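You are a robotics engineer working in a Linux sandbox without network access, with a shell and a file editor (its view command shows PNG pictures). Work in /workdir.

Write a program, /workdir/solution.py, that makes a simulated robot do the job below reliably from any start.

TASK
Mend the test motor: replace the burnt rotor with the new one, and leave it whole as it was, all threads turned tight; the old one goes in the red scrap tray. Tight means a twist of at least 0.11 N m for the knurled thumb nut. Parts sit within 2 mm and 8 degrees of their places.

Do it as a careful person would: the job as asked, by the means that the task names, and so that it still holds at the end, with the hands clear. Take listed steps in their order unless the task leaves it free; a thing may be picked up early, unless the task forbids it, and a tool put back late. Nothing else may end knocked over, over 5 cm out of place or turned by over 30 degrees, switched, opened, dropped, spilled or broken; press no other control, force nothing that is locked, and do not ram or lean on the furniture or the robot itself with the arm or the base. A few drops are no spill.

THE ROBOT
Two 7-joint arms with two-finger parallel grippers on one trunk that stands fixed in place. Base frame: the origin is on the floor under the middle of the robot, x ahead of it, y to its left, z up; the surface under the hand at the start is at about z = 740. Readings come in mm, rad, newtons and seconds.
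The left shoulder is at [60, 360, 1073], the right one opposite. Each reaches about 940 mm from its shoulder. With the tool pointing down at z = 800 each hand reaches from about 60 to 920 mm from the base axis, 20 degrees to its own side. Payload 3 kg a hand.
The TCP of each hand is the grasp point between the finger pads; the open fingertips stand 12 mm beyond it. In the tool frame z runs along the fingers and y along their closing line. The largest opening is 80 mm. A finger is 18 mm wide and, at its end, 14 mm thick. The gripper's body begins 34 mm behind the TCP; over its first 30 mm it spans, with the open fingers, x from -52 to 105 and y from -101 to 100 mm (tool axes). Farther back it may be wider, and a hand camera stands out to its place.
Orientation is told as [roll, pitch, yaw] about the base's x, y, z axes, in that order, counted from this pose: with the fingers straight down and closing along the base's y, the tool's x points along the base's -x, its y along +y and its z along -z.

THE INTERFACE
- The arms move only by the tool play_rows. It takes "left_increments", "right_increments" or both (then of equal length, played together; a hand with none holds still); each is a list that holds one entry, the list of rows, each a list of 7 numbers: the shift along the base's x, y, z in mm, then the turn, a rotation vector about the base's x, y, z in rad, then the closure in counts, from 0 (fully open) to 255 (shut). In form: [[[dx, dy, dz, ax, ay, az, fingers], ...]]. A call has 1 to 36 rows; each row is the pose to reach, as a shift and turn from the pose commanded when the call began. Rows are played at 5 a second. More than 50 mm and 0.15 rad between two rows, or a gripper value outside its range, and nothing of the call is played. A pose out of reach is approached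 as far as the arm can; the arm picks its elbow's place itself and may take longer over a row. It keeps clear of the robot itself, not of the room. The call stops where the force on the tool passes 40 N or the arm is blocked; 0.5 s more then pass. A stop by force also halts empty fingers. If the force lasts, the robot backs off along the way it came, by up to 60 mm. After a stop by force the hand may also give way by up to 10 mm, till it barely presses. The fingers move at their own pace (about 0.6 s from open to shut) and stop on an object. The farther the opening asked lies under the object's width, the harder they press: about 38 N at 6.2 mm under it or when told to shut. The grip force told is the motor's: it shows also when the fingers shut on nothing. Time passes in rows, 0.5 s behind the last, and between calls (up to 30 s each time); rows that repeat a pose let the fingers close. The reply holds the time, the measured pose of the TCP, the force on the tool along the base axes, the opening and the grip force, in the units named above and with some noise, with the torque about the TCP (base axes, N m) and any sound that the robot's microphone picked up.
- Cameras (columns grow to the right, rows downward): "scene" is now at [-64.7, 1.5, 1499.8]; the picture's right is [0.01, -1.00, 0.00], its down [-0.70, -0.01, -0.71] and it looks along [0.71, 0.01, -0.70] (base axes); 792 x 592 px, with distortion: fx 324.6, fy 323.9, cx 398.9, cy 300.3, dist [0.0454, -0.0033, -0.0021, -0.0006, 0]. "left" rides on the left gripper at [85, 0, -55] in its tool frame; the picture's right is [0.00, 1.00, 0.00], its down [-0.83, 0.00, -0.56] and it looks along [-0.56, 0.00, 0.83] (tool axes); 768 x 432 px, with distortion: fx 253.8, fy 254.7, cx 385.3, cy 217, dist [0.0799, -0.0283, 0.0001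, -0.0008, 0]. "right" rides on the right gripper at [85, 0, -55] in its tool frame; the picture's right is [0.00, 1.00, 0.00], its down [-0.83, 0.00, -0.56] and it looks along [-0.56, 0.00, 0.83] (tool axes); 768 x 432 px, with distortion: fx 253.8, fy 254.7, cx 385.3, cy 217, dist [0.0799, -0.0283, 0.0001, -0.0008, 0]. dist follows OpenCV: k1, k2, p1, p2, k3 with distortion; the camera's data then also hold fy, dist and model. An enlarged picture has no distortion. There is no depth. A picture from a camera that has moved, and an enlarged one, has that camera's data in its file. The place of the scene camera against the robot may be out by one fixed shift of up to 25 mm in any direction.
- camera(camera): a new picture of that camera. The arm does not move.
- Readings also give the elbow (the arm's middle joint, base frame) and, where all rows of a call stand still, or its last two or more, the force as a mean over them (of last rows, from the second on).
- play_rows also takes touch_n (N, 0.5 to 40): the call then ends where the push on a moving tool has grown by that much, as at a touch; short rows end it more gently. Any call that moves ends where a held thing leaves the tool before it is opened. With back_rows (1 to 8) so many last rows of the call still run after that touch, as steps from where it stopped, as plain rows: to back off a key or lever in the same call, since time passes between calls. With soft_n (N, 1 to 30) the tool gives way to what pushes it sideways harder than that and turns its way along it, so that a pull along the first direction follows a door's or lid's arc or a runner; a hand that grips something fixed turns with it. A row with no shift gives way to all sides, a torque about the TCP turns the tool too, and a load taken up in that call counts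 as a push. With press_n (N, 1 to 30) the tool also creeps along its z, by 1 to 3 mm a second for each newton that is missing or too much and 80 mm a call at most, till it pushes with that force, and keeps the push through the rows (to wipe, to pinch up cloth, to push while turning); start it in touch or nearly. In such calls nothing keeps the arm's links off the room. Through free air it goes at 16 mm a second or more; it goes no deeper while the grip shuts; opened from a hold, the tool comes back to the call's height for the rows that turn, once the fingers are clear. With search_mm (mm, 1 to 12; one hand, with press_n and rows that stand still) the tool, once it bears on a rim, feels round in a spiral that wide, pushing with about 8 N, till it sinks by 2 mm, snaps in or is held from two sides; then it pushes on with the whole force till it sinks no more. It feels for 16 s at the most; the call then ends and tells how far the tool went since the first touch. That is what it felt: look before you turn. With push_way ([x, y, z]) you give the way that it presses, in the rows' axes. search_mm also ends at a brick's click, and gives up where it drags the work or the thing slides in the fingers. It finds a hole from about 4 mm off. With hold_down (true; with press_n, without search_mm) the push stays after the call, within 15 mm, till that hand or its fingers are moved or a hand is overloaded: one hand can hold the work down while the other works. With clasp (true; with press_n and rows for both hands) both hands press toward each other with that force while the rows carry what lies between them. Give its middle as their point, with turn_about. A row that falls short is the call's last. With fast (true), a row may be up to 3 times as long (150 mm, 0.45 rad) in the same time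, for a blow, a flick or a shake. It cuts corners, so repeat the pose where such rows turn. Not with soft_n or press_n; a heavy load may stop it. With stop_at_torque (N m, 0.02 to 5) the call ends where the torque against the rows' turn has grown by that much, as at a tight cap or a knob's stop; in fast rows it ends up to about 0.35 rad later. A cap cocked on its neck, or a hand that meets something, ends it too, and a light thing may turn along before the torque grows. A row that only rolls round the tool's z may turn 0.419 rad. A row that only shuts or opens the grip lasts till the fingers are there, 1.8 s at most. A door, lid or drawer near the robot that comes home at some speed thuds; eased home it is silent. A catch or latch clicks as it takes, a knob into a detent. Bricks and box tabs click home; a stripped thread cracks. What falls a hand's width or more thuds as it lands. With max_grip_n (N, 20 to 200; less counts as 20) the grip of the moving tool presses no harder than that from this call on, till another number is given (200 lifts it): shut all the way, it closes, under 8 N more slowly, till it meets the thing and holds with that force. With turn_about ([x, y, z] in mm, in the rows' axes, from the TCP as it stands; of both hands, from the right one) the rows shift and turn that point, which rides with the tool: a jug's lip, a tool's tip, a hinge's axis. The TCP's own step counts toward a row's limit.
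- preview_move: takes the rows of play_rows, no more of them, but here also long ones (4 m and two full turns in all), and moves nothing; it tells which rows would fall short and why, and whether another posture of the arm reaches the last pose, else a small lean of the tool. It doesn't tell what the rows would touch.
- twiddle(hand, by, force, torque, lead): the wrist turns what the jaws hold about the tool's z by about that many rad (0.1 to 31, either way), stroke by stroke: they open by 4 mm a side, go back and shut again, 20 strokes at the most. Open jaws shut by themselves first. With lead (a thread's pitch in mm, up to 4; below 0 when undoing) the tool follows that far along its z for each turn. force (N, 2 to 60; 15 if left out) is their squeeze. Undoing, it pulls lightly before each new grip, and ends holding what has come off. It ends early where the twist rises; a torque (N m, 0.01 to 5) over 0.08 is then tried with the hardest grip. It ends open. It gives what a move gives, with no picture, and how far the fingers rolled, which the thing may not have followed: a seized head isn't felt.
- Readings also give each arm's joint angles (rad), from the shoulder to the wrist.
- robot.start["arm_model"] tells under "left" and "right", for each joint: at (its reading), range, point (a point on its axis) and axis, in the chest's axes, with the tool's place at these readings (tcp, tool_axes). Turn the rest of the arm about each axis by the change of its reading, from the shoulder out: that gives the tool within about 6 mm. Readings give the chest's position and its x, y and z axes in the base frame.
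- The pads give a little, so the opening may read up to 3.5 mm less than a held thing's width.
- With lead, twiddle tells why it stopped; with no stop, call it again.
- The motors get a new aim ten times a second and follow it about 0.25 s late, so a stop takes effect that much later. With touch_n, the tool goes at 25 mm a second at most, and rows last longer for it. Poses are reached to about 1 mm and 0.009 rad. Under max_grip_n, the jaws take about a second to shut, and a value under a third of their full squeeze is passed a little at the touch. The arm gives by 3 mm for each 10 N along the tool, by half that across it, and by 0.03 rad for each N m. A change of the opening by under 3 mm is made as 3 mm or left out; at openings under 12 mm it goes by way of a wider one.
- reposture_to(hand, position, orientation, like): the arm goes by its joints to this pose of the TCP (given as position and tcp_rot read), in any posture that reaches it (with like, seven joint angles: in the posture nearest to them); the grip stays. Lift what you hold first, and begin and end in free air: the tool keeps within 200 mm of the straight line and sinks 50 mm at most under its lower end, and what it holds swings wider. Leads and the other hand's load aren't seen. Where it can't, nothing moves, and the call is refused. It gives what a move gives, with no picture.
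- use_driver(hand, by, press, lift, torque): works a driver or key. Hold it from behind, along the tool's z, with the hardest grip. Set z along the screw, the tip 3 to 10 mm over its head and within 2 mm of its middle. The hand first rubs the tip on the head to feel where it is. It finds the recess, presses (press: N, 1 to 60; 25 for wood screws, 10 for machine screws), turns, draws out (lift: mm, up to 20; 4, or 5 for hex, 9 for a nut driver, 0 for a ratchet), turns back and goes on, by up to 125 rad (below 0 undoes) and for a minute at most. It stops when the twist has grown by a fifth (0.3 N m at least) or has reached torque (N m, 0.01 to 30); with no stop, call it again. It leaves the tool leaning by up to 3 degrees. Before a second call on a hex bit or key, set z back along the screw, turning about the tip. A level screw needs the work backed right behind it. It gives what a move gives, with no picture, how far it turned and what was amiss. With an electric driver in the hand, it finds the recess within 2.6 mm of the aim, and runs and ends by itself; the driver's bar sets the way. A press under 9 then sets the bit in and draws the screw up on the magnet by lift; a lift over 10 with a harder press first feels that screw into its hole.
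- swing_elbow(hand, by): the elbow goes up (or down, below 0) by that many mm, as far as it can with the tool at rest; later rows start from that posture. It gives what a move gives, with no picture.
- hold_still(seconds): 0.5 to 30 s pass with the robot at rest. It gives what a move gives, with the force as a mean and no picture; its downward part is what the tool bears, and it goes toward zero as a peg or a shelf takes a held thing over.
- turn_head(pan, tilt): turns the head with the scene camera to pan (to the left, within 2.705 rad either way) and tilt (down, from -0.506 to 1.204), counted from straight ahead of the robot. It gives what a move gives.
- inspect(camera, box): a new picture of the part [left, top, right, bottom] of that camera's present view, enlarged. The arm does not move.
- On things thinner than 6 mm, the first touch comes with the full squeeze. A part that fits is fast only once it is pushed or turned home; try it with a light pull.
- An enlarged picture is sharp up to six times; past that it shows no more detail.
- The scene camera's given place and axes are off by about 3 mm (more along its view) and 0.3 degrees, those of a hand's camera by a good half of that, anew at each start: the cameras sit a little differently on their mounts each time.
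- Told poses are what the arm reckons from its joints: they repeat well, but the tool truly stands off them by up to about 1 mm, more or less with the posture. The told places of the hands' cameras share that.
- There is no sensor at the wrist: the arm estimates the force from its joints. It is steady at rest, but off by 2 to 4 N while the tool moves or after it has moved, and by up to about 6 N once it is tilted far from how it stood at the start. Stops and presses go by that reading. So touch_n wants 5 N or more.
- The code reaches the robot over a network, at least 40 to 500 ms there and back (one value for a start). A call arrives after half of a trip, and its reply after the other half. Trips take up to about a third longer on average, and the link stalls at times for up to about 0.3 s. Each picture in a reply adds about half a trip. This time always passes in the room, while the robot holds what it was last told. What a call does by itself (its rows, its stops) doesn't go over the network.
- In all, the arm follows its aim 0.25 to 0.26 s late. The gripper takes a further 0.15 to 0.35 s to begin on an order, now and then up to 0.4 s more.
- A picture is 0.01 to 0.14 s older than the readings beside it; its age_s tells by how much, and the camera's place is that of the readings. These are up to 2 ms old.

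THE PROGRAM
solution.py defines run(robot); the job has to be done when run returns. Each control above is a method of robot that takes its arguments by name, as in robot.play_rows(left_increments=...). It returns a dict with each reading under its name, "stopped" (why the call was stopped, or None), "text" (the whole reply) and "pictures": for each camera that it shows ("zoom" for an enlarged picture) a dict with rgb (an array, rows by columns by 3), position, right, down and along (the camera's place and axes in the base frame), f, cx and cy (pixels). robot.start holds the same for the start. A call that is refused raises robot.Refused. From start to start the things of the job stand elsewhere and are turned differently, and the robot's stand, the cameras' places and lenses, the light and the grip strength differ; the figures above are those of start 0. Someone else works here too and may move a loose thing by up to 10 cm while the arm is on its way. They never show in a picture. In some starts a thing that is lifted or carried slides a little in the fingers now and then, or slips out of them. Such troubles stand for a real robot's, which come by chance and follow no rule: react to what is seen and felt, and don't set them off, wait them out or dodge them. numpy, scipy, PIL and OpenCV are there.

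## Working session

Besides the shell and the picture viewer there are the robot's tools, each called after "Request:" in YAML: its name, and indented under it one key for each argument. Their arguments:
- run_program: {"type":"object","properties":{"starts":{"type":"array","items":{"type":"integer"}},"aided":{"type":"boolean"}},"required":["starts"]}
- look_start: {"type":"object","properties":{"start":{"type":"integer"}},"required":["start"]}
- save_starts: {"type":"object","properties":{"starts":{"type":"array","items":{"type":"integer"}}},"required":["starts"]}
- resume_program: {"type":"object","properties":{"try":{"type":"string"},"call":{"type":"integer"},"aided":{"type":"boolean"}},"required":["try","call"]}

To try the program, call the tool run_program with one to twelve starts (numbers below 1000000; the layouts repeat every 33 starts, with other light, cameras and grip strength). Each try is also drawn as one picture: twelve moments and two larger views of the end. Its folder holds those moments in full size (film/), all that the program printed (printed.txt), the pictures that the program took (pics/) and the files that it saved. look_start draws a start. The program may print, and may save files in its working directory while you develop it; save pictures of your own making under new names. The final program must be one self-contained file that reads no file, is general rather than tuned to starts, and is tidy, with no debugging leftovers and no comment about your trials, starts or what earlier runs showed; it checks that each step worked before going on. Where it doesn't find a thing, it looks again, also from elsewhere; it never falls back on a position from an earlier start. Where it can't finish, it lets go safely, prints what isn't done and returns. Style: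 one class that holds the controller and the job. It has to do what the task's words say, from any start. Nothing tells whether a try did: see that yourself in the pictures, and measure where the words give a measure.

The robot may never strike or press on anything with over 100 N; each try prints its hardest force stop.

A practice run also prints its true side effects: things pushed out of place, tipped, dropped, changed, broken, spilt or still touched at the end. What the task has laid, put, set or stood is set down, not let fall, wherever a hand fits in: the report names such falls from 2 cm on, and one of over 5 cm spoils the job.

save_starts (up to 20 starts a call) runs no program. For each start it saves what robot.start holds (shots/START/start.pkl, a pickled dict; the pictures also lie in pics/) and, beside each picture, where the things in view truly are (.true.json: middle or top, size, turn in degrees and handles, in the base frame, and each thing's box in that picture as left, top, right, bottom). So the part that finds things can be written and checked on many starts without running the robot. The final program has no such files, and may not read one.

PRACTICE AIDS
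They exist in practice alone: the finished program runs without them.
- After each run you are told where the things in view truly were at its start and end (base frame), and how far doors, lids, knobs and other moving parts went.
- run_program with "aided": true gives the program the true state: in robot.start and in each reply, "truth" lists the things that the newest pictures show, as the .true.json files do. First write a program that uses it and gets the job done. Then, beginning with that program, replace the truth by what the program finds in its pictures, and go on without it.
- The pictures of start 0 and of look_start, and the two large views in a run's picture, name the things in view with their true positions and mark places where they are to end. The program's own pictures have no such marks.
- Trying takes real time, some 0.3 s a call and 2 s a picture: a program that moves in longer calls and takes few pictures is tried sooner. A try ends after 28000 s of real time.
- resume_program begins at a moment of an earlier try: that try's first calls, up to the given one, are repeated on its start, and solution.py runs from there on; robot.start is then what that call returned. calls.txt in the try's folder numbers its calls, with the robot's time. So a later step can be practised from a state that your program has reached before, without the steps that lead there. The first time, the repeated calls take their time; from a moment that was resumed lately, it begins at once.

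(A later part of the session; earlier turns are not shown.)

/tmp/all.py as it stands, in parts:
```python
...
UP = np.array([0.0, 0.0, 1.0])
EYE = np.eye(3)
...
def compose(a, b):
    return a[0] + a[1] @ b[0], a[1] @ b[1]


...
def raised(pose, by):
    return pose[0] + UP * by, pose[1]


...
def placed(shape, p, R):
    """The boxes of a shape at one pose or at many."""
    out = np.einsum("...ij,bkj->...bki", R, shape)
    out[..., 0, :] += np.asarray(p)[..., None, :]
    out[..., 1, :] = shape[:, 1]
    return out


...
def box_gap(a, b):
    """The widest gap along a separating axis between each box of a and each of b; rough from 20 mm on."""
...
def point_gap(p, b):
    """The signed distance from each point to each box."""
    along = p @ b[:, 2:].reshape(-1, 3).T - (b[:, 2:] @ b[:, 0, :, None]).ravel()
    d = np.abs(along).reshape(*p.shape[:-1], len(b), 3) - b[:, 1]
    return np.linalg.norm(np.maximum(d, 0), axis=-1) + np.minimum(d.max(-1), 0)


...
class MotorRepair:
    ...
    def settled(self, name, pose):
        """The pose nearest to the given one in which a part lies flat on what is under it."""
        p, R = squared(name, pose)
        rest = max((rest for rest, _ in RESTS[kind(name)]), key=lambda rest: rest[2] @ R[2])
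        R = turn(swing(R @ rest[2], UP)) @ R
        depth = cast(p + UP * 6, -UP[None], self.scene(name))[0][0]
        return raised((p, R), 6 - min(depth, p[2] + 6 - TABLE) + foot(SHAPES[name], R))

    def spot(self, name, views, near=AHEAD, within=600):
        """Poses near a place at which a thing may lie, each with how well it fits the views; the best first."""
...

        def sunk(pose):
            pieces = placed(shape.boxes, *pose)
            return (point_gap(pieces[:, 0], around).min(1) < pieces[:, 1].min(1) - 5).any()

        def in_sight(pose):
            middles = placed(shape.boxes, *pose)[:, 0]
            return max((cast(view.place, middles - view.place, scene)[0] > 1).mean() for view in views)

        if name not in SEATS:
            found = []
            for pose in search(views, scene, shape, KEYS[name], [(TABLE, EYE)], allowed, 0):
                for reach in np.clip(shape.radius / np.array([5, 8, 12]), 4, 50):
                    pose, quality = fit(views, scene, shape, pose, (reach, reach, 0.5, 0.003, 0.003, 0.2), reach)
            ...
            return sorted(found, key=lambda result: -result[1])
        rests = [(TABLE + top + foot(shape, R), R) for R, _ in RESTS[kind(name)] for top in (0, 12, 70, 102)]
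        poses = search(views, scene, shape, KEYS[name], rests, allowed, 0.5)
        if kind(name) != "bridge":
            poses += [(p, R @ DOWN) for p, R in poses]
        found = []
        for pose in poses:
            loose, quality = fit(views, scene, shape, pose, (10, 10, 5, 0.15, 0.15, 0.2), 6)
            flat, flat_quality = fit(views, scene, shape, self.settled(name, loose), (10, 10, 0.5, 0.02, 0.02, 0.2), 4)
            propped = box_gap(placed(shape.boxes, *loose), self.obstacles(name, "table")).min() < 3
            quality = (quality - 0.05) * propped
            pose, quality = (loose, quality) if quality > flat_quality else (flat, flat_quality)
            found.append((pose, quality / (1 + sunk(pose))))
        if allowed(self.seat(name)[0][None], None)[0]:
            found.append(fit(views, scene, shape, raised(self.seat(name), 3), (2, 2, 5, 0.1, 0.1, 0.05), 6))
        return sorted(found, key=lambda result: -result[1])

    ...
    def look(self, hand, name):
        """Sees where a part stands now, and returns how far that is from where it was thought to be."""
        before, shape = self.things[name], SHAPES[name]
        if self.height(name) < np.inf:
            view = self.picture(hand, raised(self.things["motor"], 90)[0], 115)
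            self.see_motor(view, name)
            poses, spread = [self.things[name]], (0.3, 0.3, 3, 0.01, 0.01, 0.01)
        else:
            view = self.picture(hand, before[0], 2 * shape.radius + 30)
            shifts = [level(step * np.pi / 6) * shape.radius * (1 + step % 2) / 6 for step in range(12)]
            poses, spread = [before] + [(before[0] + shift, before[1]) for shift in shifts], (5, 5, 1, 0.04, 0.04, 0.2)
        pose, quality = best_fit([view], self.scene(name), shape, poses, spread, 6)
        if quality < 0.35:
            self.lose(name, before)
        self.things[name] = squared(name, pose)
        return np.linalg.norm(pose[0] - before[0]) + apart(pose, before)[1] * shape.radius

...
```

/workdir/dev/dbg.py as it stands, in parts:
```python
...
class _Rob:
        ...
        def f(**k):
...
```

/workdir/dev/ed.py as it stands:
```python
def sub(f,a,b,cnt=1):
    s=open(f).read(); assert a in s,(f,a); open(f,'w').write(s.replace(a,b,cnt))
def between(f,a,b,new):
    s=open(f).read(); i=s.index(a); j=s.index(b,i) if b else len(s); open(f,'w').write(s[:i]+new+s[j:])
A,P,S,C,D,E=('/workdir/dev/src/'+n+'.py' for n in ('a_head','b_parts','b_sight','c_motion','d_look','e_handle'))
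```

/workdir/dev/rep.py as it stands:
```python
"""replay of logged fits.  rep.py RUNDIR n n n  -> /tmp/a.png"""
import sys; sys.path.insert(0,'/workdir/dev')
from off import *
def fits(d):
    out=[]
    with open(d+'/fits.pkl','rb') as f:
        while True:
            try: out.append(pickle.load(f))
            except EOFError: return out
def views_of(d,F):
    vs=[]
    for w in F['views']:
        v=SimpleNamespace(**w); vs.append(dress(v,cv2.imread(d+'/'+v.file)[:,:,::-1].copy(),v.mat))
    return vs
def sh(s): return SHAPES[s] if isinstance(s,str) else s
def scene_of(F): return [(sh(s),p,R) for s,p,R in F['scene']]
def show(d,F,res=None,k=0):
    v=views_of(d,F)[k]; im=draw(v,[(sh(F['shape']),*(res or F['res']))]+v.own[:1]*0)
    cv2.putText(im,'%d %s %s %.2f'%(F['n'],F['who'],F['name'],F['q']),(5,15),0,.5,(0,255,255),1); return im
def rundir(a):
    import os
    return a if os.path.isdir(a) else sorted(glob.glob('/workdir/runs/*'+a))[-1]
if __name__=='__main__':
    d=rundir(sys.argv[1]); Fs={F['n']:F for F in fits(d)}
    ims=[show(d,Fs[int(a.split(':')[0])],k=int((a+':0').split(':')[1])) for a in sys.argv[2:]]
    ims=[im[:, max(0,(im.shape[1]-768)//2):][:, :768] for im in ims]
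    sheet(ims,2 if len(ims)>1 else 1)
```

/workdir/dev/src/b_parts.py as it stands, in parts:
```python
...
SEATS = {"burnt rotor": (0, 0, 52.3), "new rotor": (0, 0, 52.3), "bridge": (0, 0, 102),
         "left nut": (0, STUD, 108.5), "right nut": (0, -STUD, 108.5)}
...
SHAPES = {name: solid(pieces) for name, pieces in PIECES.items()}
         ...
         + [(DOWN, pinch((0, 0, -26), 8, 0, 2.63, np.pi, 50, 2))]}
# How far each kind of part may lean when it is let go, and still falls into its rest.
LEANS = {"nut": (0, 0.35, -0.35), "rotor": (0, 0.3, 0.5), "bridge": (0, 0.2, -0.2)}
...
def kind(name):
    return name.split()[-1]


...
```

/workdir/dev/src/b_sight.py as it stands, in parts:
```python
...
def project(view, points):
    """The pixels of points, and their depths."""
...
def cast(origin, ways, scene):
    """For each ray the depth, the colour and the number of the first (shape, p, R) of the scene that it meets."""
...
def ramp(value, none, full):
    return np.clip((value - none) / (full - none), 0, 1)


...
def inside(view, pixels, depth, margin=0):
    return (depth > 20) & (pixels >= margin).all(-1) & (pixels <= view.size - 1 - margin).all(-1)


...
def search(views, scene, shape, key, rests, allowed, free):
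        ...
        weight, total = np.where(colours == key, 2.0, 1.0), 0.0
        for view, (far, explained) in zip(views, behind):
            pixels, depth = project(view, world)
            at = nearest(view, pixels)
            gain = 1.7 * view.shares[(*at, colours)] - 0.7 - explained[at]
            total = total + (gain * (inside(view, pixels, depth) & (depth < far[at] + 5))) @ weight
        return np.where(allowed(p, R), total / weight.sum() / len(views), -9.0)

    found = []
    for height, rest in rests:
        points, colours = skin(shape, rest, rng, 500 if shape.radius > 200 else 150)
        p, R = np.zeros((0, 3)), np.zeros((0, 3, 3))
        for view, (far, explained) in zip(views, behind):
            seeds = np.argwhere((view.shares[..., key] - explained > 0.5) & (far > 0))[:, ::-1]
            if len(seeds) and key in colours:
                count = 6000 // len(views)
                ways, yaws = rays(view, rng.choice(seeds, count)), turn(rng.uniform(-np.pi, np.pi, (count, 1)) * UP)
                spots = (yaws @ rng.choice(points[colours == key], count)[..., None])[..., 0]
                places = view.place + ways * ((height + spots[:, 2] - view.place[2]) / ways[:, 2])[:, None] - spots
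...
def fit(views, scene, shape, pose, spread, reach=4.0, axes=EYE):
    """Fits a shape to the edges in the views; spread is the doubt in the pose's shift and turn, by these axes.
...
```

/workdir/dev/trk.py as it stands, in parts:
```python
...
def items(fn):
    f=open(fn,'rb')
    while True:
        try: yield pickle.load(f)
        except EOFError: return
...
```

```bash
cd /workdir/dev; export OMP_NUM_THREADS=1; python - <<'E'
from ed import *
sub(D,'''        def sunk(pose):
            pieces = placed(shape.boxes, *pose)
            return (point_gap(pieces[:, 0], around).min(1) < pieces[:, 1].min(1) - 5).any()

        def in_sight(pose):
            middles = placed(shape.boxes, *pose)[:, 0]
            return max((cast(view.place, middles - view.place, scene)[0] > 1).mean() for view in views)
''','''        def sunk(pose):
            cores = placed(shape.boxes, *pose)
            cores[:, 1] *= 0.7
            return box_gap(cores, around).min() < -2.5

        def in_sight(pose):
            corners, shares = compose(raised(pose, 3), (shape.ends[:, 0].T, EYE)), []
            for view in views:
                shown = corners[inside(view, *project(view, corners))]
                shares.append((cast(view.place, shown - view.place, scene)[0] > 1).sum() / max(len(shown), 1))
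            return ramp(max(shares), 0, 0.7)
''')
sub(D,"corners, shares = compose(raised(pose, 3), (shape.ends[:, 0].T, EYE)), []","corners, shares = shape.ends[:, 0] @ pose[1].T + pose[0] + 3 * UP, []")
sub(D,'''            flat, flat_quality = fit(views, scene, shape, self.settled(name, loose), (10, 10, 0.5, 0.02, 0.02, 0.2), 4)
''','''            flat, flat_quality = fit(views, scene, shape, self.settled(name, loose), (10, 10, 0.5, *rocking, 0.2), 4)
''')
sub(D,'''        found = []
        for pose in poses:
            loose''','''        found, rocking = [], [ROCKING[kind(name)] / 2] * 2
        for pose in poses:
            loose''')
sub(D,"found.append((pose, quality / (1 + sunk(pose))))","found.append((pose, quality * in_sight(pose) / (1 + 2 * sunk(pose))))")
sub(D,'''            poses, spread = [before] + [(before[0] + shift, before[1]) for shift in shifts], (5, 5, 1, 0.04, 0.04, 0.2)
''','''            poses = [before] + [(before[0] + shift, before[1]) for shift in shifts]
            spread = (5, 5, 1, *[ROCKING[kind(name)]] * 2, 0.2)
''')
sub(P,'''# How far each kind of part may lean when''','''# By how much each kind of part may lie off these rests.
ROCKING = {"nut": 0.04, "rotor": 0.04, "bridge": 0.005}
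# How far each kind of part may lean when''')
E
cat > sp2.py <<'E'
"""replay of recorded spot calls with the present (or $SRC) code.  sp2.py names runs..."""
import os,sys; sys.path.insert(0,'/workdir/dev')
from rep import *
import off
from mf import err
if 'SRC' in os.environ: exec(''.join(open(f).read() for f in sorted(glob.glob(os.environ['SRC']+'/*.py'))))
TC={'rotor':6.1,'bridge':-14.5,'nut':0,'whole':58,'tray':20,'holder':8}
want=sys.argv[1].split(',')
for d in sorted(sum((glob.glob('/workdir/runs/'+a) for a in sys.argv[2:]),[])):
    seen={}; prev=None
    for F in fits(d):
        if F['who']=='spot' and kind(F['name']) in want: seen.setdefault((F['name'],tuple(w['file'] for w in F['views'])),[]).append(F)
    for (name,files),Fs in seen.items():
        F=Fs[0]; J=MotorRepair.__new__(MotorRepair); J.things={s:(p,R) for s,p,R in F['scene'] if isinstance(s,str) and s in SHAPES}
        vs=views_of(d,F); close=name in SEATS and vs[0].focal[0]>300 or name in SEATS and int(files[0][1:4])>int(files[-1][1:4])
        near=(np.mean([f['pose'][0] for f in Fs if np.linalg.norm(f['pose'][0]-F['pose'][0])<60],0),SHAPES[name].radius+20) if close else ()
        r=J.spot(name,vs,*near); T=F['truth']
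        def e(x): return np.linalg.norm(x[0][0]+x[0][1][:,2]*TC.get(kind(name),0)-T['centre']) if T else -1
        good=[x[1] for x in r if 0<=e(x)<6]; bad=[x[1] for x in r if not 0<=e(x)<6]
        print(d[-12:],F['n'],name,'close' if close else 'far','tilt',T and T.get('tilt'),'good %.2f bad %.2f'%(max(good,default=0),max(bad,default=0)),'e %.1f'%(e(r[0]) if r else -1),flush=True)
E
(SRC=bak/src_037 python sp2.py bridge '03[3567]_start*' > /tmp/o.txt 2>&1 &); time python sp2.py bridge '03[3567]_start*' > /tmp/n.txt 2>&1; sleep 10; paste /tmp/n.txt <(cut -d' ' -f7- /tmp/o.txt)
```

```text
033_start114 88 bridge far tilt 83 good 0.75 bad 0.21 e 2.0	good 0.46 bad 0.33 e 1.9
033_start114 99 bridge close tilt 83 good 0.75 bad 0.00 e 1.8	good 0.56 bad 0.22 e 1.8
033_start114 109 bridge far tilt 83 good 0.73 bad 0.25 e 1.4	good 0.58 bad 0.28 e 1.5
033_start114 120 bridge close tilt 83 good 0.64 bad 0.00 e 1.3	good 0.43 bad 0.28 e 1.3
033_start114 130 bridge far tilt 83 good 0.73 bad 0.38 e 1.4	good 0.51 bad 0.19 e 1.4
033_start114 141 bridge close tilt 83 good 0.64 bad 0.00 e 1.4	good 0.42 bad 0.26 e 1.2
033_start114 151 bridge far tilt 83 good 0.71 bad 0.26 e 1.6	good 0.49 bad 0.21 e 1.6
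033_start114 162 bridge close tilt 83 good 0.63 bad 0.29 e 1.4	good 0.40 bad 0.27 e 1.2
033_start114 172 bridge far tilt 83 good 0.71 bad 0.22 e 1.4	good 0.50 bad 0.27 e 1.4
033_start114 183 bridge close tilt 83 good 0.64 bad 0.00 e 1.5	good 0.41 bad 0.25 e 1.3
033_start114 193 bridge far tilt 83 good 0.72 bad 0.23 e 1.5	good 0.49 bad 0.23 e 1.7
033_start114 204 bridge close tilt 83 good 0.65 bad 0.26 e 1.5	good 0.42 bad 0.25 e 1.3
033_start114 214 bridge far tilt 83 good 0.71 bad 0.24 e 1.6	good 0.49 bad 0.23 e 1.7
033_start114 225 bridge close tilt 83 good 0.63 bad 0.00 e 1.1	good 0.41 bad 0.00 e 1.0
035_start116 155 bridge far tilt 0 good 0.79 bad 0.51 e 1.2	good 0.57 bad 0.37 e 1.6
035_start116 166 bridge close tilt 0 good 0.78 bad 0.13 e 0.6	good 0.67 bad 0.13 e 0.6
035_start116 179 bridge far tilt 0 good 0.80 bad 0.00 e 0.8	good 0.72 bad 0.00 e 0.9
035_start116 190 bridge close tilt 0 good 0.78 bad 0.00 e 0.7	good 0.72 bad 0.00 e 0.8
035_start122 87 bridge far tilt 0 good 0.85 bad 0.33 e 1.2	good 0.81 bad 0.36 e 1.1
035_start122 98 bridge close tilt 0 good 0.88 bad 0.13 e 2.2	good 0.87 bad 0.23 e 2.2
035_start128 91 bridge far tilt 0 good 0.87 bad 0.41 e 1.0	good 0.00 bad 0.28 e 234.1
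035_start128 102 bridge close tilt 0 good 0.00 bad 0.17 e 233.5	good 0.00 bad 0.15 e 228.8
035_start128 112 bridge far tilt 0 good 0.83 bad 0.28 e 0.9	good 0.00 bad 0.25 e 229.3
035_start128 123 bridge close tilt 0 good 0.00 bad 0.21 e 305.8	good 0.00 bad 0.20 e 295.2
035_start128 134 bridge far tilt 0 good 0.80 bad 0.32 e 0.8	good 0.66 bad 0.19 e 1.0
035_start128 145 bridge close tilt 0 good 0.76 bad 0.10 e 0.6	good 0.67 bad 0.00 e 0.6
036_start143 91 bridge far tilt 0 good 0.93 bad 0.56 e 1.7	good 0.92 bad 0.22 e 1.7
036_start143 102 bridge close tilt 0 good 0.73 bad 0.00 e 0.6	good 0.54 bad 0.00 e 0.7
037_start147 279 bridge far tilt 180 good 0.00 bad 0.22 e 183.8	good 0.00 bad 0.11 e 170.7
037_start147 290 bridge close tilt 180 good 0.00 bad 0.16 e 175.3	good 0.00 bad 0.15 e 185.1
037_start147 300 bridge far tilt 180 good 0.91 bad 0.09 e 0.9	good 0.83 bad 0.09 e 1.0
037_start147 311 bridge close tilt 180 good 0.75 bad 0.00 e 1.0	good 0.71 bad 0.00 e 1.1
037_start147 369 bridge far tilt 83 good 0.76 bad 0.30 e 0.8	good 0.00 bad 0.21 e 186.1
037_start147 380 bridge close tilt 83 good 0.00 bad 0.31 e 185.8	good 0.00 bad 0.25 e 175.7
037_start147 390 bridge far tilt 83 good 0.00 bad 0.27 e 326.2	good 0.00 bad 0.19 e 174.0
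037_start147 401 bridge close tilt 83 good 0.00 bad 0.24 e 318.8	good 0.00 bad 0.49 e 362.0
037_start147 412 bridge far tilt 83 good 0.00 bad 0.42 e 6.0	good 0.35 bad 0.89 e 565.4
037_start147 423 bridge far tilt 83 good 0.37 bad 0.30 e 5.0	good 0.00 bad 0.49 e 568.8
037_start147 434 bridge far tilt 83 good 0.35 bad 0.20 e 4.6	good 0.00 bad 0.12 e 326.4
037_start147 445 bridge close tilt 83 good 0.00 bad 0.20 e 320.9	good 0.00 bad 0.40 e 342.2
037_start147 456 bridge far tilt 83 good 0.66 bad 0.32 e 0.9	good 0.00 bad 0.36 e 58.1
037_start147 467 bridge close tilt 83 good 0.79 bad 0.21 e 0.4	good 0.45 bad 0.15 e 0.3
037_start147 512 bridge far tilt 180 good 0.00 bad 0.18 e 318.1	good 0.00 bad 0.09 e 172.1
037_start147 523 bridge close tilt 180 good 0.00 bad 0.08 e 177.7	good 0.00 bad 0.19 e 180.4
037_start147 533 bridge far tilt 180 good 0.86 bad 0.32 e 0.8	good 0.79 bad 0.28 e 0.8
037_start147 544 bridge close tilt 180 good 0.82 bad 0.00 e 0.9	good 0.78 bad 0.00 e 1.1
037_start147 636 bridge far tilt 180 good 0.86 bad 0.32 e 0.9	good 0.80 bad 0.09 e 0.8
037_start147 647 bridge close tilt 180 good 0.77 bad 0.00 e 0.9	good 0.70 bad 0.00 e 1.1
037_start147 738 bridge far tilt 180 good 0.00 bad 0.19 e 236.4	good 0.00 bad 0.07 e 247.9
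037_start147 749 bridge close tilt 180 good 0.00 bad 0.22 e 269.5	good 0.00 bad 0.14 e 256.8
037_start147 759 bridge far tilt 180 good 0.84 bad 0.35 e 0.8	good 0.78 bad 0.06 e 1.1
037_start147 770 bridge close tilt 180 good 0.73 bad 0.15 e 0.9	good 0.72 bad 0.00 e 0.8
037_start149 746 bridge far tilt 0 good 0.84 bad 0.37 e 1.1	good 0.77 bad 0.30 e 1.0
037_start149 757 bridge close tilt 0 good 0.78 bad 0.00 e 1.1	good 0.62 bad 0.00 e 1.1
real	3m54.499s
user	3m46.306s
sys	0m3.456s
```

```bash
cd /workdir/dev; ls; wc -l src/*.py; cat src/a_head.py src/b_parts.py
```

```text
an1.py
badmap.py
bak
bg.py
bq.py
cat.py
dbg.py
dbg_old.py
dropmap.py
e1.py
e10.py
e11.py
e12.py
e2.py
e3.py
e4.py
e5.py
e6.py
e7.py
e8.py
e9.py
ed.py
fake.py
geo.py
ins.py
kin0.py
kin1.py
land.py
lg.sh
lu.py
lu2.py
lu3.py
lu4.py
lu5.py
lu6.py
lu7.py
merr.py
mf.py
mf2.py
mf3.py
mf4.py
mk.sh
mkbad.py
mkres.py
ms.py
ms2.py
off.py
old
qd.py
rep.py
slips.py
sp.py
sp2.py
src
st.py
stt.py
stt2.py
sv.py
sw1.py
sy.py
t1.py
t10.py
t11.py
t12.py
t13.py
t14.py
t15.py
t2.py
t3.py
t4.py
t5.py
t6.py
t7.py
t8.py
t9.py
trk.py
tw.py
viz.py
xlib.py
  161 src/a_head.py
  196 src/b_parts.py
  250 src/b_sight.py
  280 src/c_motion.py
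  226 src/d_look.py
  587 src/e_handle.py
 1700 total
"""Mend the test motor: change its burnt rotor for the new one and close it up again.

Lengths are in mm and angles in rad, in the robot's base frame. A pose is a pair (p, R).
Things are found by fitting their shapes to the pictures of the hand cameras. A step that goes
wrong raises RuntimeError; it is taken up again once all that was lost has been found.
"""
from types import SimpleNamespace

import cv2
import numpy as np
from scipy.spatial.transform import Rotation

HANDS = ("left", "right")
SIDE = {"left": 1, "right": -1}
TABLE = 740.0
UP = np.array([0.0, 0.0, 1.0])
EYE = np.eye(3)
DOWN = np.diag([-1.0, 1.0, -1.0])
FLIP = np.diag([-1.0, -1.0, 1.0])
AHEAD = np.array([750.0, 0.0, TABLE])
REST_POSE = {hand: (np.array([600.0, 440.0 * SIDE[hand], 1080.0]), DOWN) for hand in HANDS}
SURVEY_POSE = {hand: (np.array([585.0, 170.0 * SIDE[hand], 1080.0]), DOWN) for hand in HANDS}


# ---- Geometry

def unit(v):
    v = np.asarray(v, float)
    return v / np.linalg.norm(v, axis=-1, keepdims=True)


def turn(rotvec):
    return Rotation.from_rotvec(rotvec).as_matrix()


def rotvec(R):
    return Rotation.from_matrix(R).as_rotvec()


def wrap(angle):
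    return (angle + np.pi) % (2 * np.pi) - np.pi


def level(angle):
    return np.stack([np.cos(angle), np.sin(angle), np.zeros_like(angle)], -1)


def swing(a, b):
    """The rotation vector that takes one direction to another by the shortest way."""
    axis = np.cross(a, b)
    size = np.linalg.norm(axis)
    return axis * np.arctan2(size, a @ b) / max(size, 1e-9)


def upright(yaw):
    """The tool pointing down."""
    return turn(UP * yaw) @ DOWN


def slanted(azimuth, tilt):
    """The tool coming in from the side of the azimuth, with its camera on that side."""
    return turn(UP * azimuth) @ turn([0, tilt, 0]) @ FLIP @ DOWN


def compose(a, b):
    return a[0] + a[1] @ b[0], a[1] @ b[1]


def stacked(poses):
    """Many poses as one pair of arrays."""
    return tuple(map(np.array, zip(*poses)))


def inverse(pose):
    return -pose[1].T @ pose[0], pose[1].T


def raised(pose, by):
    return pose[0] + UP * by, pose[1]


def backed(pose, by):
    return pose[0] - pose[1][..., 2] * by, pose[1]


def apart(a, b):
    """The distance between two poses and the angle between their z axes."""
    return np.linalg.norm(a[0] - b[0]), np.linalg.norm(swing(a[1][:, 2], b[1][:, 2]))


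def line(start, end, step=40.0):
    """Poses from start to end, one row apart."""
    shift, spin = end[0] - start[0], rotvec(end[1] @ start[1].T)
    count = int(max(np.linalg.norm(shift) / step, np.linalg.norm(spin) / 0.14)) + 1
    return [(start[0] + shift * f, turn(spin * f) @ start[1]) for f in np.arange(1, count + 1) / count]


def boxes(*corners):
    """Boxes from pairs of opposite corners; the rows of one are middle, half sizes and three axes."""
    low, high = np.array(corners, float).transpose(1, 0, 2)
    return np.array([[(a + b) / 2, np.abs(b - a) / 2, *EYE] for a, b in zip(low, high)])


def placed(shape, p, R):
    """The boxes of a shape at one pose or at many."""
    out = np.einsum("...ij,bkj->...bki", R, shape)
    out[..., 0, :] += np.asarray(p)[..., None, :]
    out[..., 1, :] = shape[:, 1]
    return out


def heights(b):
    """The lowest and the highest z of each box."""
    half = (np.abs(b[..., 2:, 2]) * b[..., 1, :]).sum(-1)
    return b[..., 0, 2] - half, b[..., 0, 2] + half


def box_gap(a, b):
    """The widest gap along a separating axis between each box of a and each of b; rough from 20 mm on."""
    axes = b[:, 2:].reshape(-1, 3).T
    reach = (np.abs(a[..., 2:, :] @ axes) * a[..., 1, :, None]).sum(-2) + b[:, 1].ravel()
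    gaps = np.abs(a[..., 0, :] @ axes - (b[:, 2:] @ b[:, 0, :, None]).ravel()) - reach
    gaps = gaps.reshape(*a.shape[:-2], len(b), 3).max(-1)
    close = np.nonzero(gaps < 20)
    a, b = a[close[:-1]], b[close[-1]]
    axes = np.concatenate([a[:, 2:], np.cross(a[:, 2:, None], b[:, None, 2:]).reshape(-1, 9, 3)], 1)
    size = np.linalg.norm(axes, axis=-1)
    reach = sum(np.abs(axes @ box[:, 2:].swapaxes(1, 2)) @ box[:, 1, :, None] for box in (a, b))
    gap = (np.abs(axes @ (b[:, 0] - a[:, 0])[..., None]) - reach)[..., 0]
    gaps[close] = np.maximum(gaps[close], np.where(size > 1e-3, gap / np.maximum(size, 1e-3), -np.inf).max(-1))
    return gaps


def point_gap(p, b):
    """The signed distance from each point to each box."""
    along = p @ b[:, 2:].reshape(-1, 3).T - (b[:, 2:] @ b[:, 0, :, None]).ravel()
    d = np.abs(along).reshape(*p.shape[:-1], len(b), 3) - b[:, 1]
    return np.linalg.norm(np.maximum(d, 0), axis=-1) + np.minimum(d.max(-1), 0)


# ---- The robot's shape

def hand_boxes(opening):
    """The hand with its camera and, after these, the fingers, in the tool frame."""
    return boxes(((-24, -101, -60), (24, 101, -34)), ((-33, -101, -126), (33, 101, -60)),
                 ((-52, -25, -100), (-20, 25, -45)), ((62, -22, -85), (105, 22, -34)), ((20, -10, -105), (80, 10, -50)),
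                 *[((-wide, side * opening / 2, back), (wide, side * (opening / 2 + thick), front)) for side in (-1, 1)
                   for wide, thick, back, front in ((9, 14, -8, 12), (10, 21, -20, -8), (11, 27, -34, -20))])


def headroom_lacking(opening, p, R, floor=TABLE):
    """How much higher each pose of the tool has to be for the hand to clear the table and the fingers a floor."""
    low = heights(placed(hand_boxes(opening), p, R))[0]
    return np.maximum(np.maximum(TABLE + 4 - low[:, :5].min(1), np.maximum(floor, TABLE) + 1.5 - low[:, 5:].min(1)), 0)


# Balls round the right arm: the joint each follows, its place from the wrist with all joints at zero, its radius.
LINKS = np.array([(3, 82, 0, -384, 72), (3, 40, 0, -330, 62), (4, 0, 0, -265, 57), (4, 0, 10, -210, 56),
                  (4, 0, 45, -160, 48), (4, 0, 70, -120, 42), (4, 0, 85, -80, 40), (4, 0, 85, -40, 45),
                  (4, 0, 80, 0, 52), (5, 0, 10, 0, 56), (5, -44, 0, -10, 55), (5, -88, 0, -45, 48),
                  (5, -88, 0, 20, 48), (6, -88, 0, 70, 47), (6, -148, 0, 85, 30), (6, -28, 0, 85, 30)])


# ---- The things

# Bright metal looks pale where it faces up; elsewhere it mirrors what is round it.
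MAT, RED, COPPER, BRASS, PALE, DARK, STEEL, PRINT, ANY, BRIGHT = range(10)


def block(colour, low, high, R=EYE):
    """A convex piece is a colour, a lower and an upper ring of corners, and the box round them."""
    ring = [(low[0], low[1]), (high[0], low[1]), (high[0], high[1]), (low[0], high[1])]
    rings = np.array([[(*corner, z) for corner in ring] for z in (low[2], high[2])], float)
    return moved([(colour, rings, boxes((low, high))[0])], (0, 0, 0), R)


def disc(colour, low, high, radius, upper_radius=None, at=(0, 0)):
    ring = level(np.arange(20) * np.pi / 10)
    rings = np.array([ring * r * 1.008 + (*at, z) for z, r in ((low, radius), (high, upper_radius or radius))])
    return [(colour, rings, boxes((rings.min((0, 1)), rings.max((0, 1))))[0])]


def moved(pieces, p, R=EYE):
    return [(colour, rings @ R.T + p, placed(box[None], p, R)[0]) for colour, rings, box in pieces]


def paired(pieces):
    return pieces + moved(pieces, (0, 0, 0), FLIP)


def solid(pieces):
    """The faces, edges and boxes of a thing that is made of convex pieces."""
    normals, corners, ends, sides, sharp, first = [], [], [], [], [], []
    for _, (low, high), _ in pieces:
        n, start = len(low), len(normals)
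        first.append(start)
        floor = unit(np.cross(low[2] - low[0], low[1] - low[0]))
        normals += [*unit(np.cross(np.roll(low, -1, 0) - low, high - low)), floor, -floor]
        corners += [*low, low[0], high[0]]
        for i in range(n):
            ends += [(low[i - 1], low[i]), (high[i - 1], high[i]), (low[i], high[i])]
            sides += [(start + (i - 1) % n, start + other) for other in (n, n + 1, i)]
            sharp += [True, True, n == 4]
    return SimpleNamespace(normals=np.array(normals), offsets=np.multiply(normals, corners).sum(1), first=first,
                           ends=np.array(ends), sides=np.array(sides), sharp=np.array(sharp),
                           colours=np.array([piece[0] for piece in pieces]),
                           boxes=np.array([piece[2] for piece in pieces]),
                           radius=np.linalg.norm(ends, axis=-1).max())


def rotor(winding):
    return (disc(STEEL, -42, 54.3, 2.3) + disc(PALE, -31.2, -25, 5) + disc(winding, -25, -22.5, 5, 11)
            + disc(winding, -22.5, -16.3, 11, 13.3) + disc(STEEL, -16.3, 16.3, 14)
            + disc(winding, 16.3, 23.3, 13.3, 11.2) + disc(winding, 23.3, 26.2, 11.2, 5) + disc(winding, 26.2, 39.5, 7))


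def foot(shape, R):
    """How high a shape's origin stands when it rests on a flat top with these axes."""
    return -(shape.ends @ R[2]).min()


def grip(p, R, width, cost=0.0, skew=np.zeros(3)):
    """The tool's pose in a part's frame as the fingers come, turned by a skew, and once they have squared the part
    between them. Parts are fitted with the grips that cost less than 1."""
    p, angle = np.array(p, float), np.linalg.norm(skew)
    opening = width / np.cos(angle) + 18 * np.tan(angle) + (9 if angle else 12)
    return SimpleNamespace(pose=(p, turn(skew) @ R), shut=(p, R), skewed=bool(angle), width=width, opening=opening,
                           cost=cost + bool(angle) + 3 * angle)


def pinch(point, back, azimuth, tilt, roll, width, cost, skew=np.zeros(3)):
    """A grip that comes at a point from the side of the azimuth, with the TCP so far short of it."""
    R = slanted(azimuth, tilt) @ turn(UP * roll)
    return grip(point - R[:, 2] * back, R, width, cost, skew)


def skews(axes, *angles):
    return [np.zeros(3)] + [EYE[axis] * angle * way for axis in axes for angle in angles for way in (1, -1)]


def usable(name, grips):
    """Those of the grips in which the part is in the way of neither hand nor fingers, the cheapest first."""
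    def gap(grip):
        return box_gap(placed(hand_boxes(grip.width + 4), *grip.shut), SHAPES[name].boxes).min()

    return sorted((grip for grip in grips if gap(grip) > 0.2), key=lambda grip: grip.cost)


# Each thing's frame has z up as it stands in use. The studs lie along the motor's y.
STUD, PITCH, THREAD = 33.0, 0.8, 4.9
TIGHT = 0.11
STROKE = 5.2
# The height of the TCP over a tight nut's middle at which turning fingers pass over the bearing and the shaft.
TURNING = 12.0
LEAD = PITCH * STROKE / (2 * np.pi)
# The angle by which a nut turns from the start of its thread to its seat.
TURNS = 2 * np.pi * THREAD / PITCH
NUTS = ("left nut", "right nut")
BIG_THINGS = ("leaflet", "tray", "holder")
SEATS = {"burnt rotor": (0, 0, 52.3), "new rotor": (0, 0, 52.3), "bridge": (0, 0, 102),
         "left nut": (0, STUD, 108.5), "right nut": (0, -STUD, 108.5)}
LYING = turn([0, -np.pi / 2, 0])
PIECES = {
    "table": block(MAT, (0, -560, -40), (1090, 560, 0)) + block(ANY, (0, -1500, -40), (1800, 1500, -0.1)),
    "leaflet": (block(PRINT, (-3, -210, 0), (0, 210, 306), turn([0, -0.518, 0]))
                + block(PRINT, (-193, -210, 0), (-151, 210, 255))),
    "tray": (block(RED, (-65, -80, 0), (65, 80, 3))
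             + paired(block(RED, (60, -80, 0), (65, 80, 40)) + block(RED, (-65, 75, 0), (65, 80, 40))
                      + block(RED, (60, -86, 35), (71, 86, 40)) + block(RED, (-71, 75, 35), (71, 86, 40)))),
    "holder": block(PALE, (-30, -35, 0), (30, 35, 16)) + disc(DARK, 15, 16.1, 3),
    "frame": (block(PALE, (-47.5, -61, 0), (47.5, 61, 8))
              + paired(block(BRASS, (16, -48, 8), (22, 48, 16)) + block(BRASS, (-22, 42, 8), (22, 48, 16)))
              + block(PALE, (-14, -41, 8), (14, 41, 16)) + block(STEEL, (-10, -28, 16), (10, 28, 32))
              + paired(disc(STEEL, 16, 99, 2.4, at=(0, STUD)) + disc(PALE, 99, 105.8, 2.5, at=(0, STUD))
                       + disc(PALE, 105.8, 107, 2.5, 1.4, (0, STUD)))),
    "stator": (disc(DARK, 32, 70, 24.8) + disc(DARK, 69, 70.1, 16)
               + paired(moved(disc(COPPER, -10.5, 10.5, 3.3), (20.5, 0, 75.5), turn([np.pi / 2, 0, 0])))),
    "bridge": (block(BRIGHT, (-12, -41, -8), (12, 41, 0)) + disc(COPPER, 0, 3, 8) + disc(STEEL, 2, 3.1, 2.7)
               + paired(block(BRIGHT, (-8, 18, -32), (8, 25, -8)) + disc(STEEL, -8.1, 0.1, 3.1, at=(0, STUD)))),
    "burnt rotor": rotor(DARK),
    "new rotor": rotor(COPPER),
    **{nut: disc(BRASS, -3.5, 6.5, 9) + disc(BRASS, -6.5, -3.5, 5.5) + disc(ANY, -6.55, 6.55, 2.8)
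       for nut in NUTS},
}
PIECES["motor"] = PIECES["frame"] + PIECES["stator"]
PIECES["whole"] = PIECES["motor"] + [piece for name in ("bridge", *NUTS) for piece in moved(PIECES[name], SEATS[name])]
SHAPES = {name: solid(pieces) for name, pieces in PIECES.items()}
# The colour by which each thing is picked out.
KEYS = {"leaflet": PRINT, "tray": RED, "whole": BRASS, "holder": PALE, "bridge": PALE,
        "burnt rotor": DARK, "new rotor": COPPER, **{nut: BRASS for nut in NUTS}}
# Heights over the seat at which each kind of part is clear of the motor, and is about to enter it.
LIFTS = {"nut": (25, 12), "rotor": (115, 62), "bridge": (45, 20)}
# The height at which a part that misses its way in stands on a rim, and the shifts with which it is tried again.
RIMS = {"rotor": 33, "bridge": 13}
NUDGES = ((0, 0), (1.5, 0), (-1.5, 0), (0, 1.5), (0, -1.5))
# How much higher than meant each kind of part may be gripped.
RISES = {"nut": 9, "rotor": 9, "bridge": 7}
# Shifts and turns by which a part may slide between the pads, in the tool frame.
SLIDES = [(np.array([x, 0, z]) * way, turn([0, angle * way, 0]))
          for x, z, angle in ((7, 0, 0), (14, 0, 0), (0, 7, 0), (0, 0, 0.25)) for way in (1, -1)]
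# Turns that leave each kind of part as it is.
SAME = {"nut": turn(np.outer(np.arange(24) * np.pi / 12, UP)), "rotor": turn(np.outer(np.arange(48) * np.pi / 24, UP)),
        "bridge": EYE[None]}
QUARTER, ROLLS = np.pi / 2, (0, np.pi)
GRIPS = {
    "nut": [grip((0, 0, 8.5), DOWN, 18)]
    + [pinch((0, 0, 1.5), 5, 0, tilt, roll, 18, 1) for tilt in np.arange(1, 19) * np.pi / 18 for roll in ROLLS]
    + [pinch((0, 0, 0), 5, 0, QUARTER, roll + QUARTER, 13, 3) for roll in ROLLS],
    "rotor": [grip((2, 0, 44), slanted(0, np.pi / 4), 14)] + usable("new rotor", [
        pinch((0, 0, z), 0, 0, QUARTER + tilt, roll, width, 1 + abs(z) / 15 + 2 * abs(tilt), skew)
        for z, width in ((0, 28), (10, 28), (-10, 28), (39, 14), (-42, 5), (50, 5)) for roll in ROLLS
        for skew in skews([0], 0.2, 0.4, 0.6) for tilt in (0, 0.25, -0.25, 0.5, -0.5, 0.8, -0.8)]),
    "bridge": usable("bridge", [
        pinch((0, y, -4), 4, QUARTER, tilt, roll, 24, 3 * abs(np.sin(tilt / 2)) + abs(y) / 10, skew)
        for y in (0, 15, -15, 28, -28) for tilt in np.arange(-7, 9) * np.pi / 8 for roll in ROLLS
        for skew in skews([1], 0.3) + skews([2], 0.3, 0.6)[1:]])
    + [pinch((0, 0, -26), 8, side, tilt, roll, 50, 2, skew)
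       for side in ROLLS for tilt in np.arange(1.1, 3.2, 0.17) for roll in ROLLS for skew in skews([0, 2], 0.3)]
    + [pinch((0, y, -2.5), 4, side + tilt, QUARTER, roll + QUARTER, width, 3, skew)
       for y, width in ((0, 11), (36, 8), (-36, 8)) for side in ROLLS for tilt in (0, 0.3, -0.3, 0.6, -0.6)
       for roll in ROLLS for skew in skews([0], 0.3, 0.6) + skews([1], 0.3)[1:]],
}
# The ways each kind of part lies on a flat top, each with a grip that takes it on towards the first of them.
RESTS = {"nut": [(EYE, GRIPS["nut"][0]), (LYING, pinch((0, 0, 1.5), 5, 0, 0.7, 0, 18, 1)),
                 (DOWN, pinch((0, 0, 1.5), 5, 0, 2.27, 0, 18, 1))],
         "rotor": [(LYING, GRIPS["rotor"][0])],
         "bridge": [(EYE, GRIPS["bridge"][0])]
         + [(turn([0, -1.43 * np.cos(side), 0]), pinch((0, 0, -26), 8, side, 1.1, np.pi, 50, 2)) for side in ROLLS]
         + [(DOWN, pinch((0, 0, -26), 8, 0, 2.63, np.pi, 50, 2))]}
# By how much each kind of part may lie off these rests.
ROCKING = {"nut": 0.04, "rotor": 0.04, "bridge": 0.005}
# How far each kind of part may lean when it is let go, and still falls into its rest.
LEANS = {"nut": (0, 0.35, -0.35), "rotor": (0, 0.3, 0.5), "bridge": (0, 0.2, -0.2)}
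# The tool's orientations for sweeping with a fingertip.
SWEEPING = np.array([turn(UP * yaw) @ turn([sideways, forward, 0]) @ DOWN for sideways in (0, 0.15, -0.15, 0.35, -0.35)
                     for forward in (0, 0.15, -0.15, 0.3, -0.3, 0.5, -0.5, 0.75, -0.75, 1, -1)
                     for yaw in np.arange(24) * np.pi / 12])


def kind(name):
    return name.split()[-1]


def squared(name, pose):
    """A part's pose as seen, less what can't be seen well: a slight lean, and a round part's roll."""
    p, R = pose
    axis = UP * np.sign(R[2, 2]) if abs(R[2, 2]) > 0.99 else R[:, 2]
    if kind(name) == "bridge":
        return p, turn(swing(R[:, 2], axis)) @ R
    x = unit(UP - axis * axis[2] + [1e-6, 0, 0])
    return p, np.column_stack([x, np.cross(axis, x), axis])


def leaned(name, poses):
    """The poses in which a part may be let go to come to rest in one of the given ones."""
    return [(p + UP * (foot(SHAPES[name], R @ tip) - foot(SHAPES[name], R)), R @ tip)
            for tip in turn(np.outer(LEANS[kind(name)], [0, 1, 0])) for p, R in poses]
```

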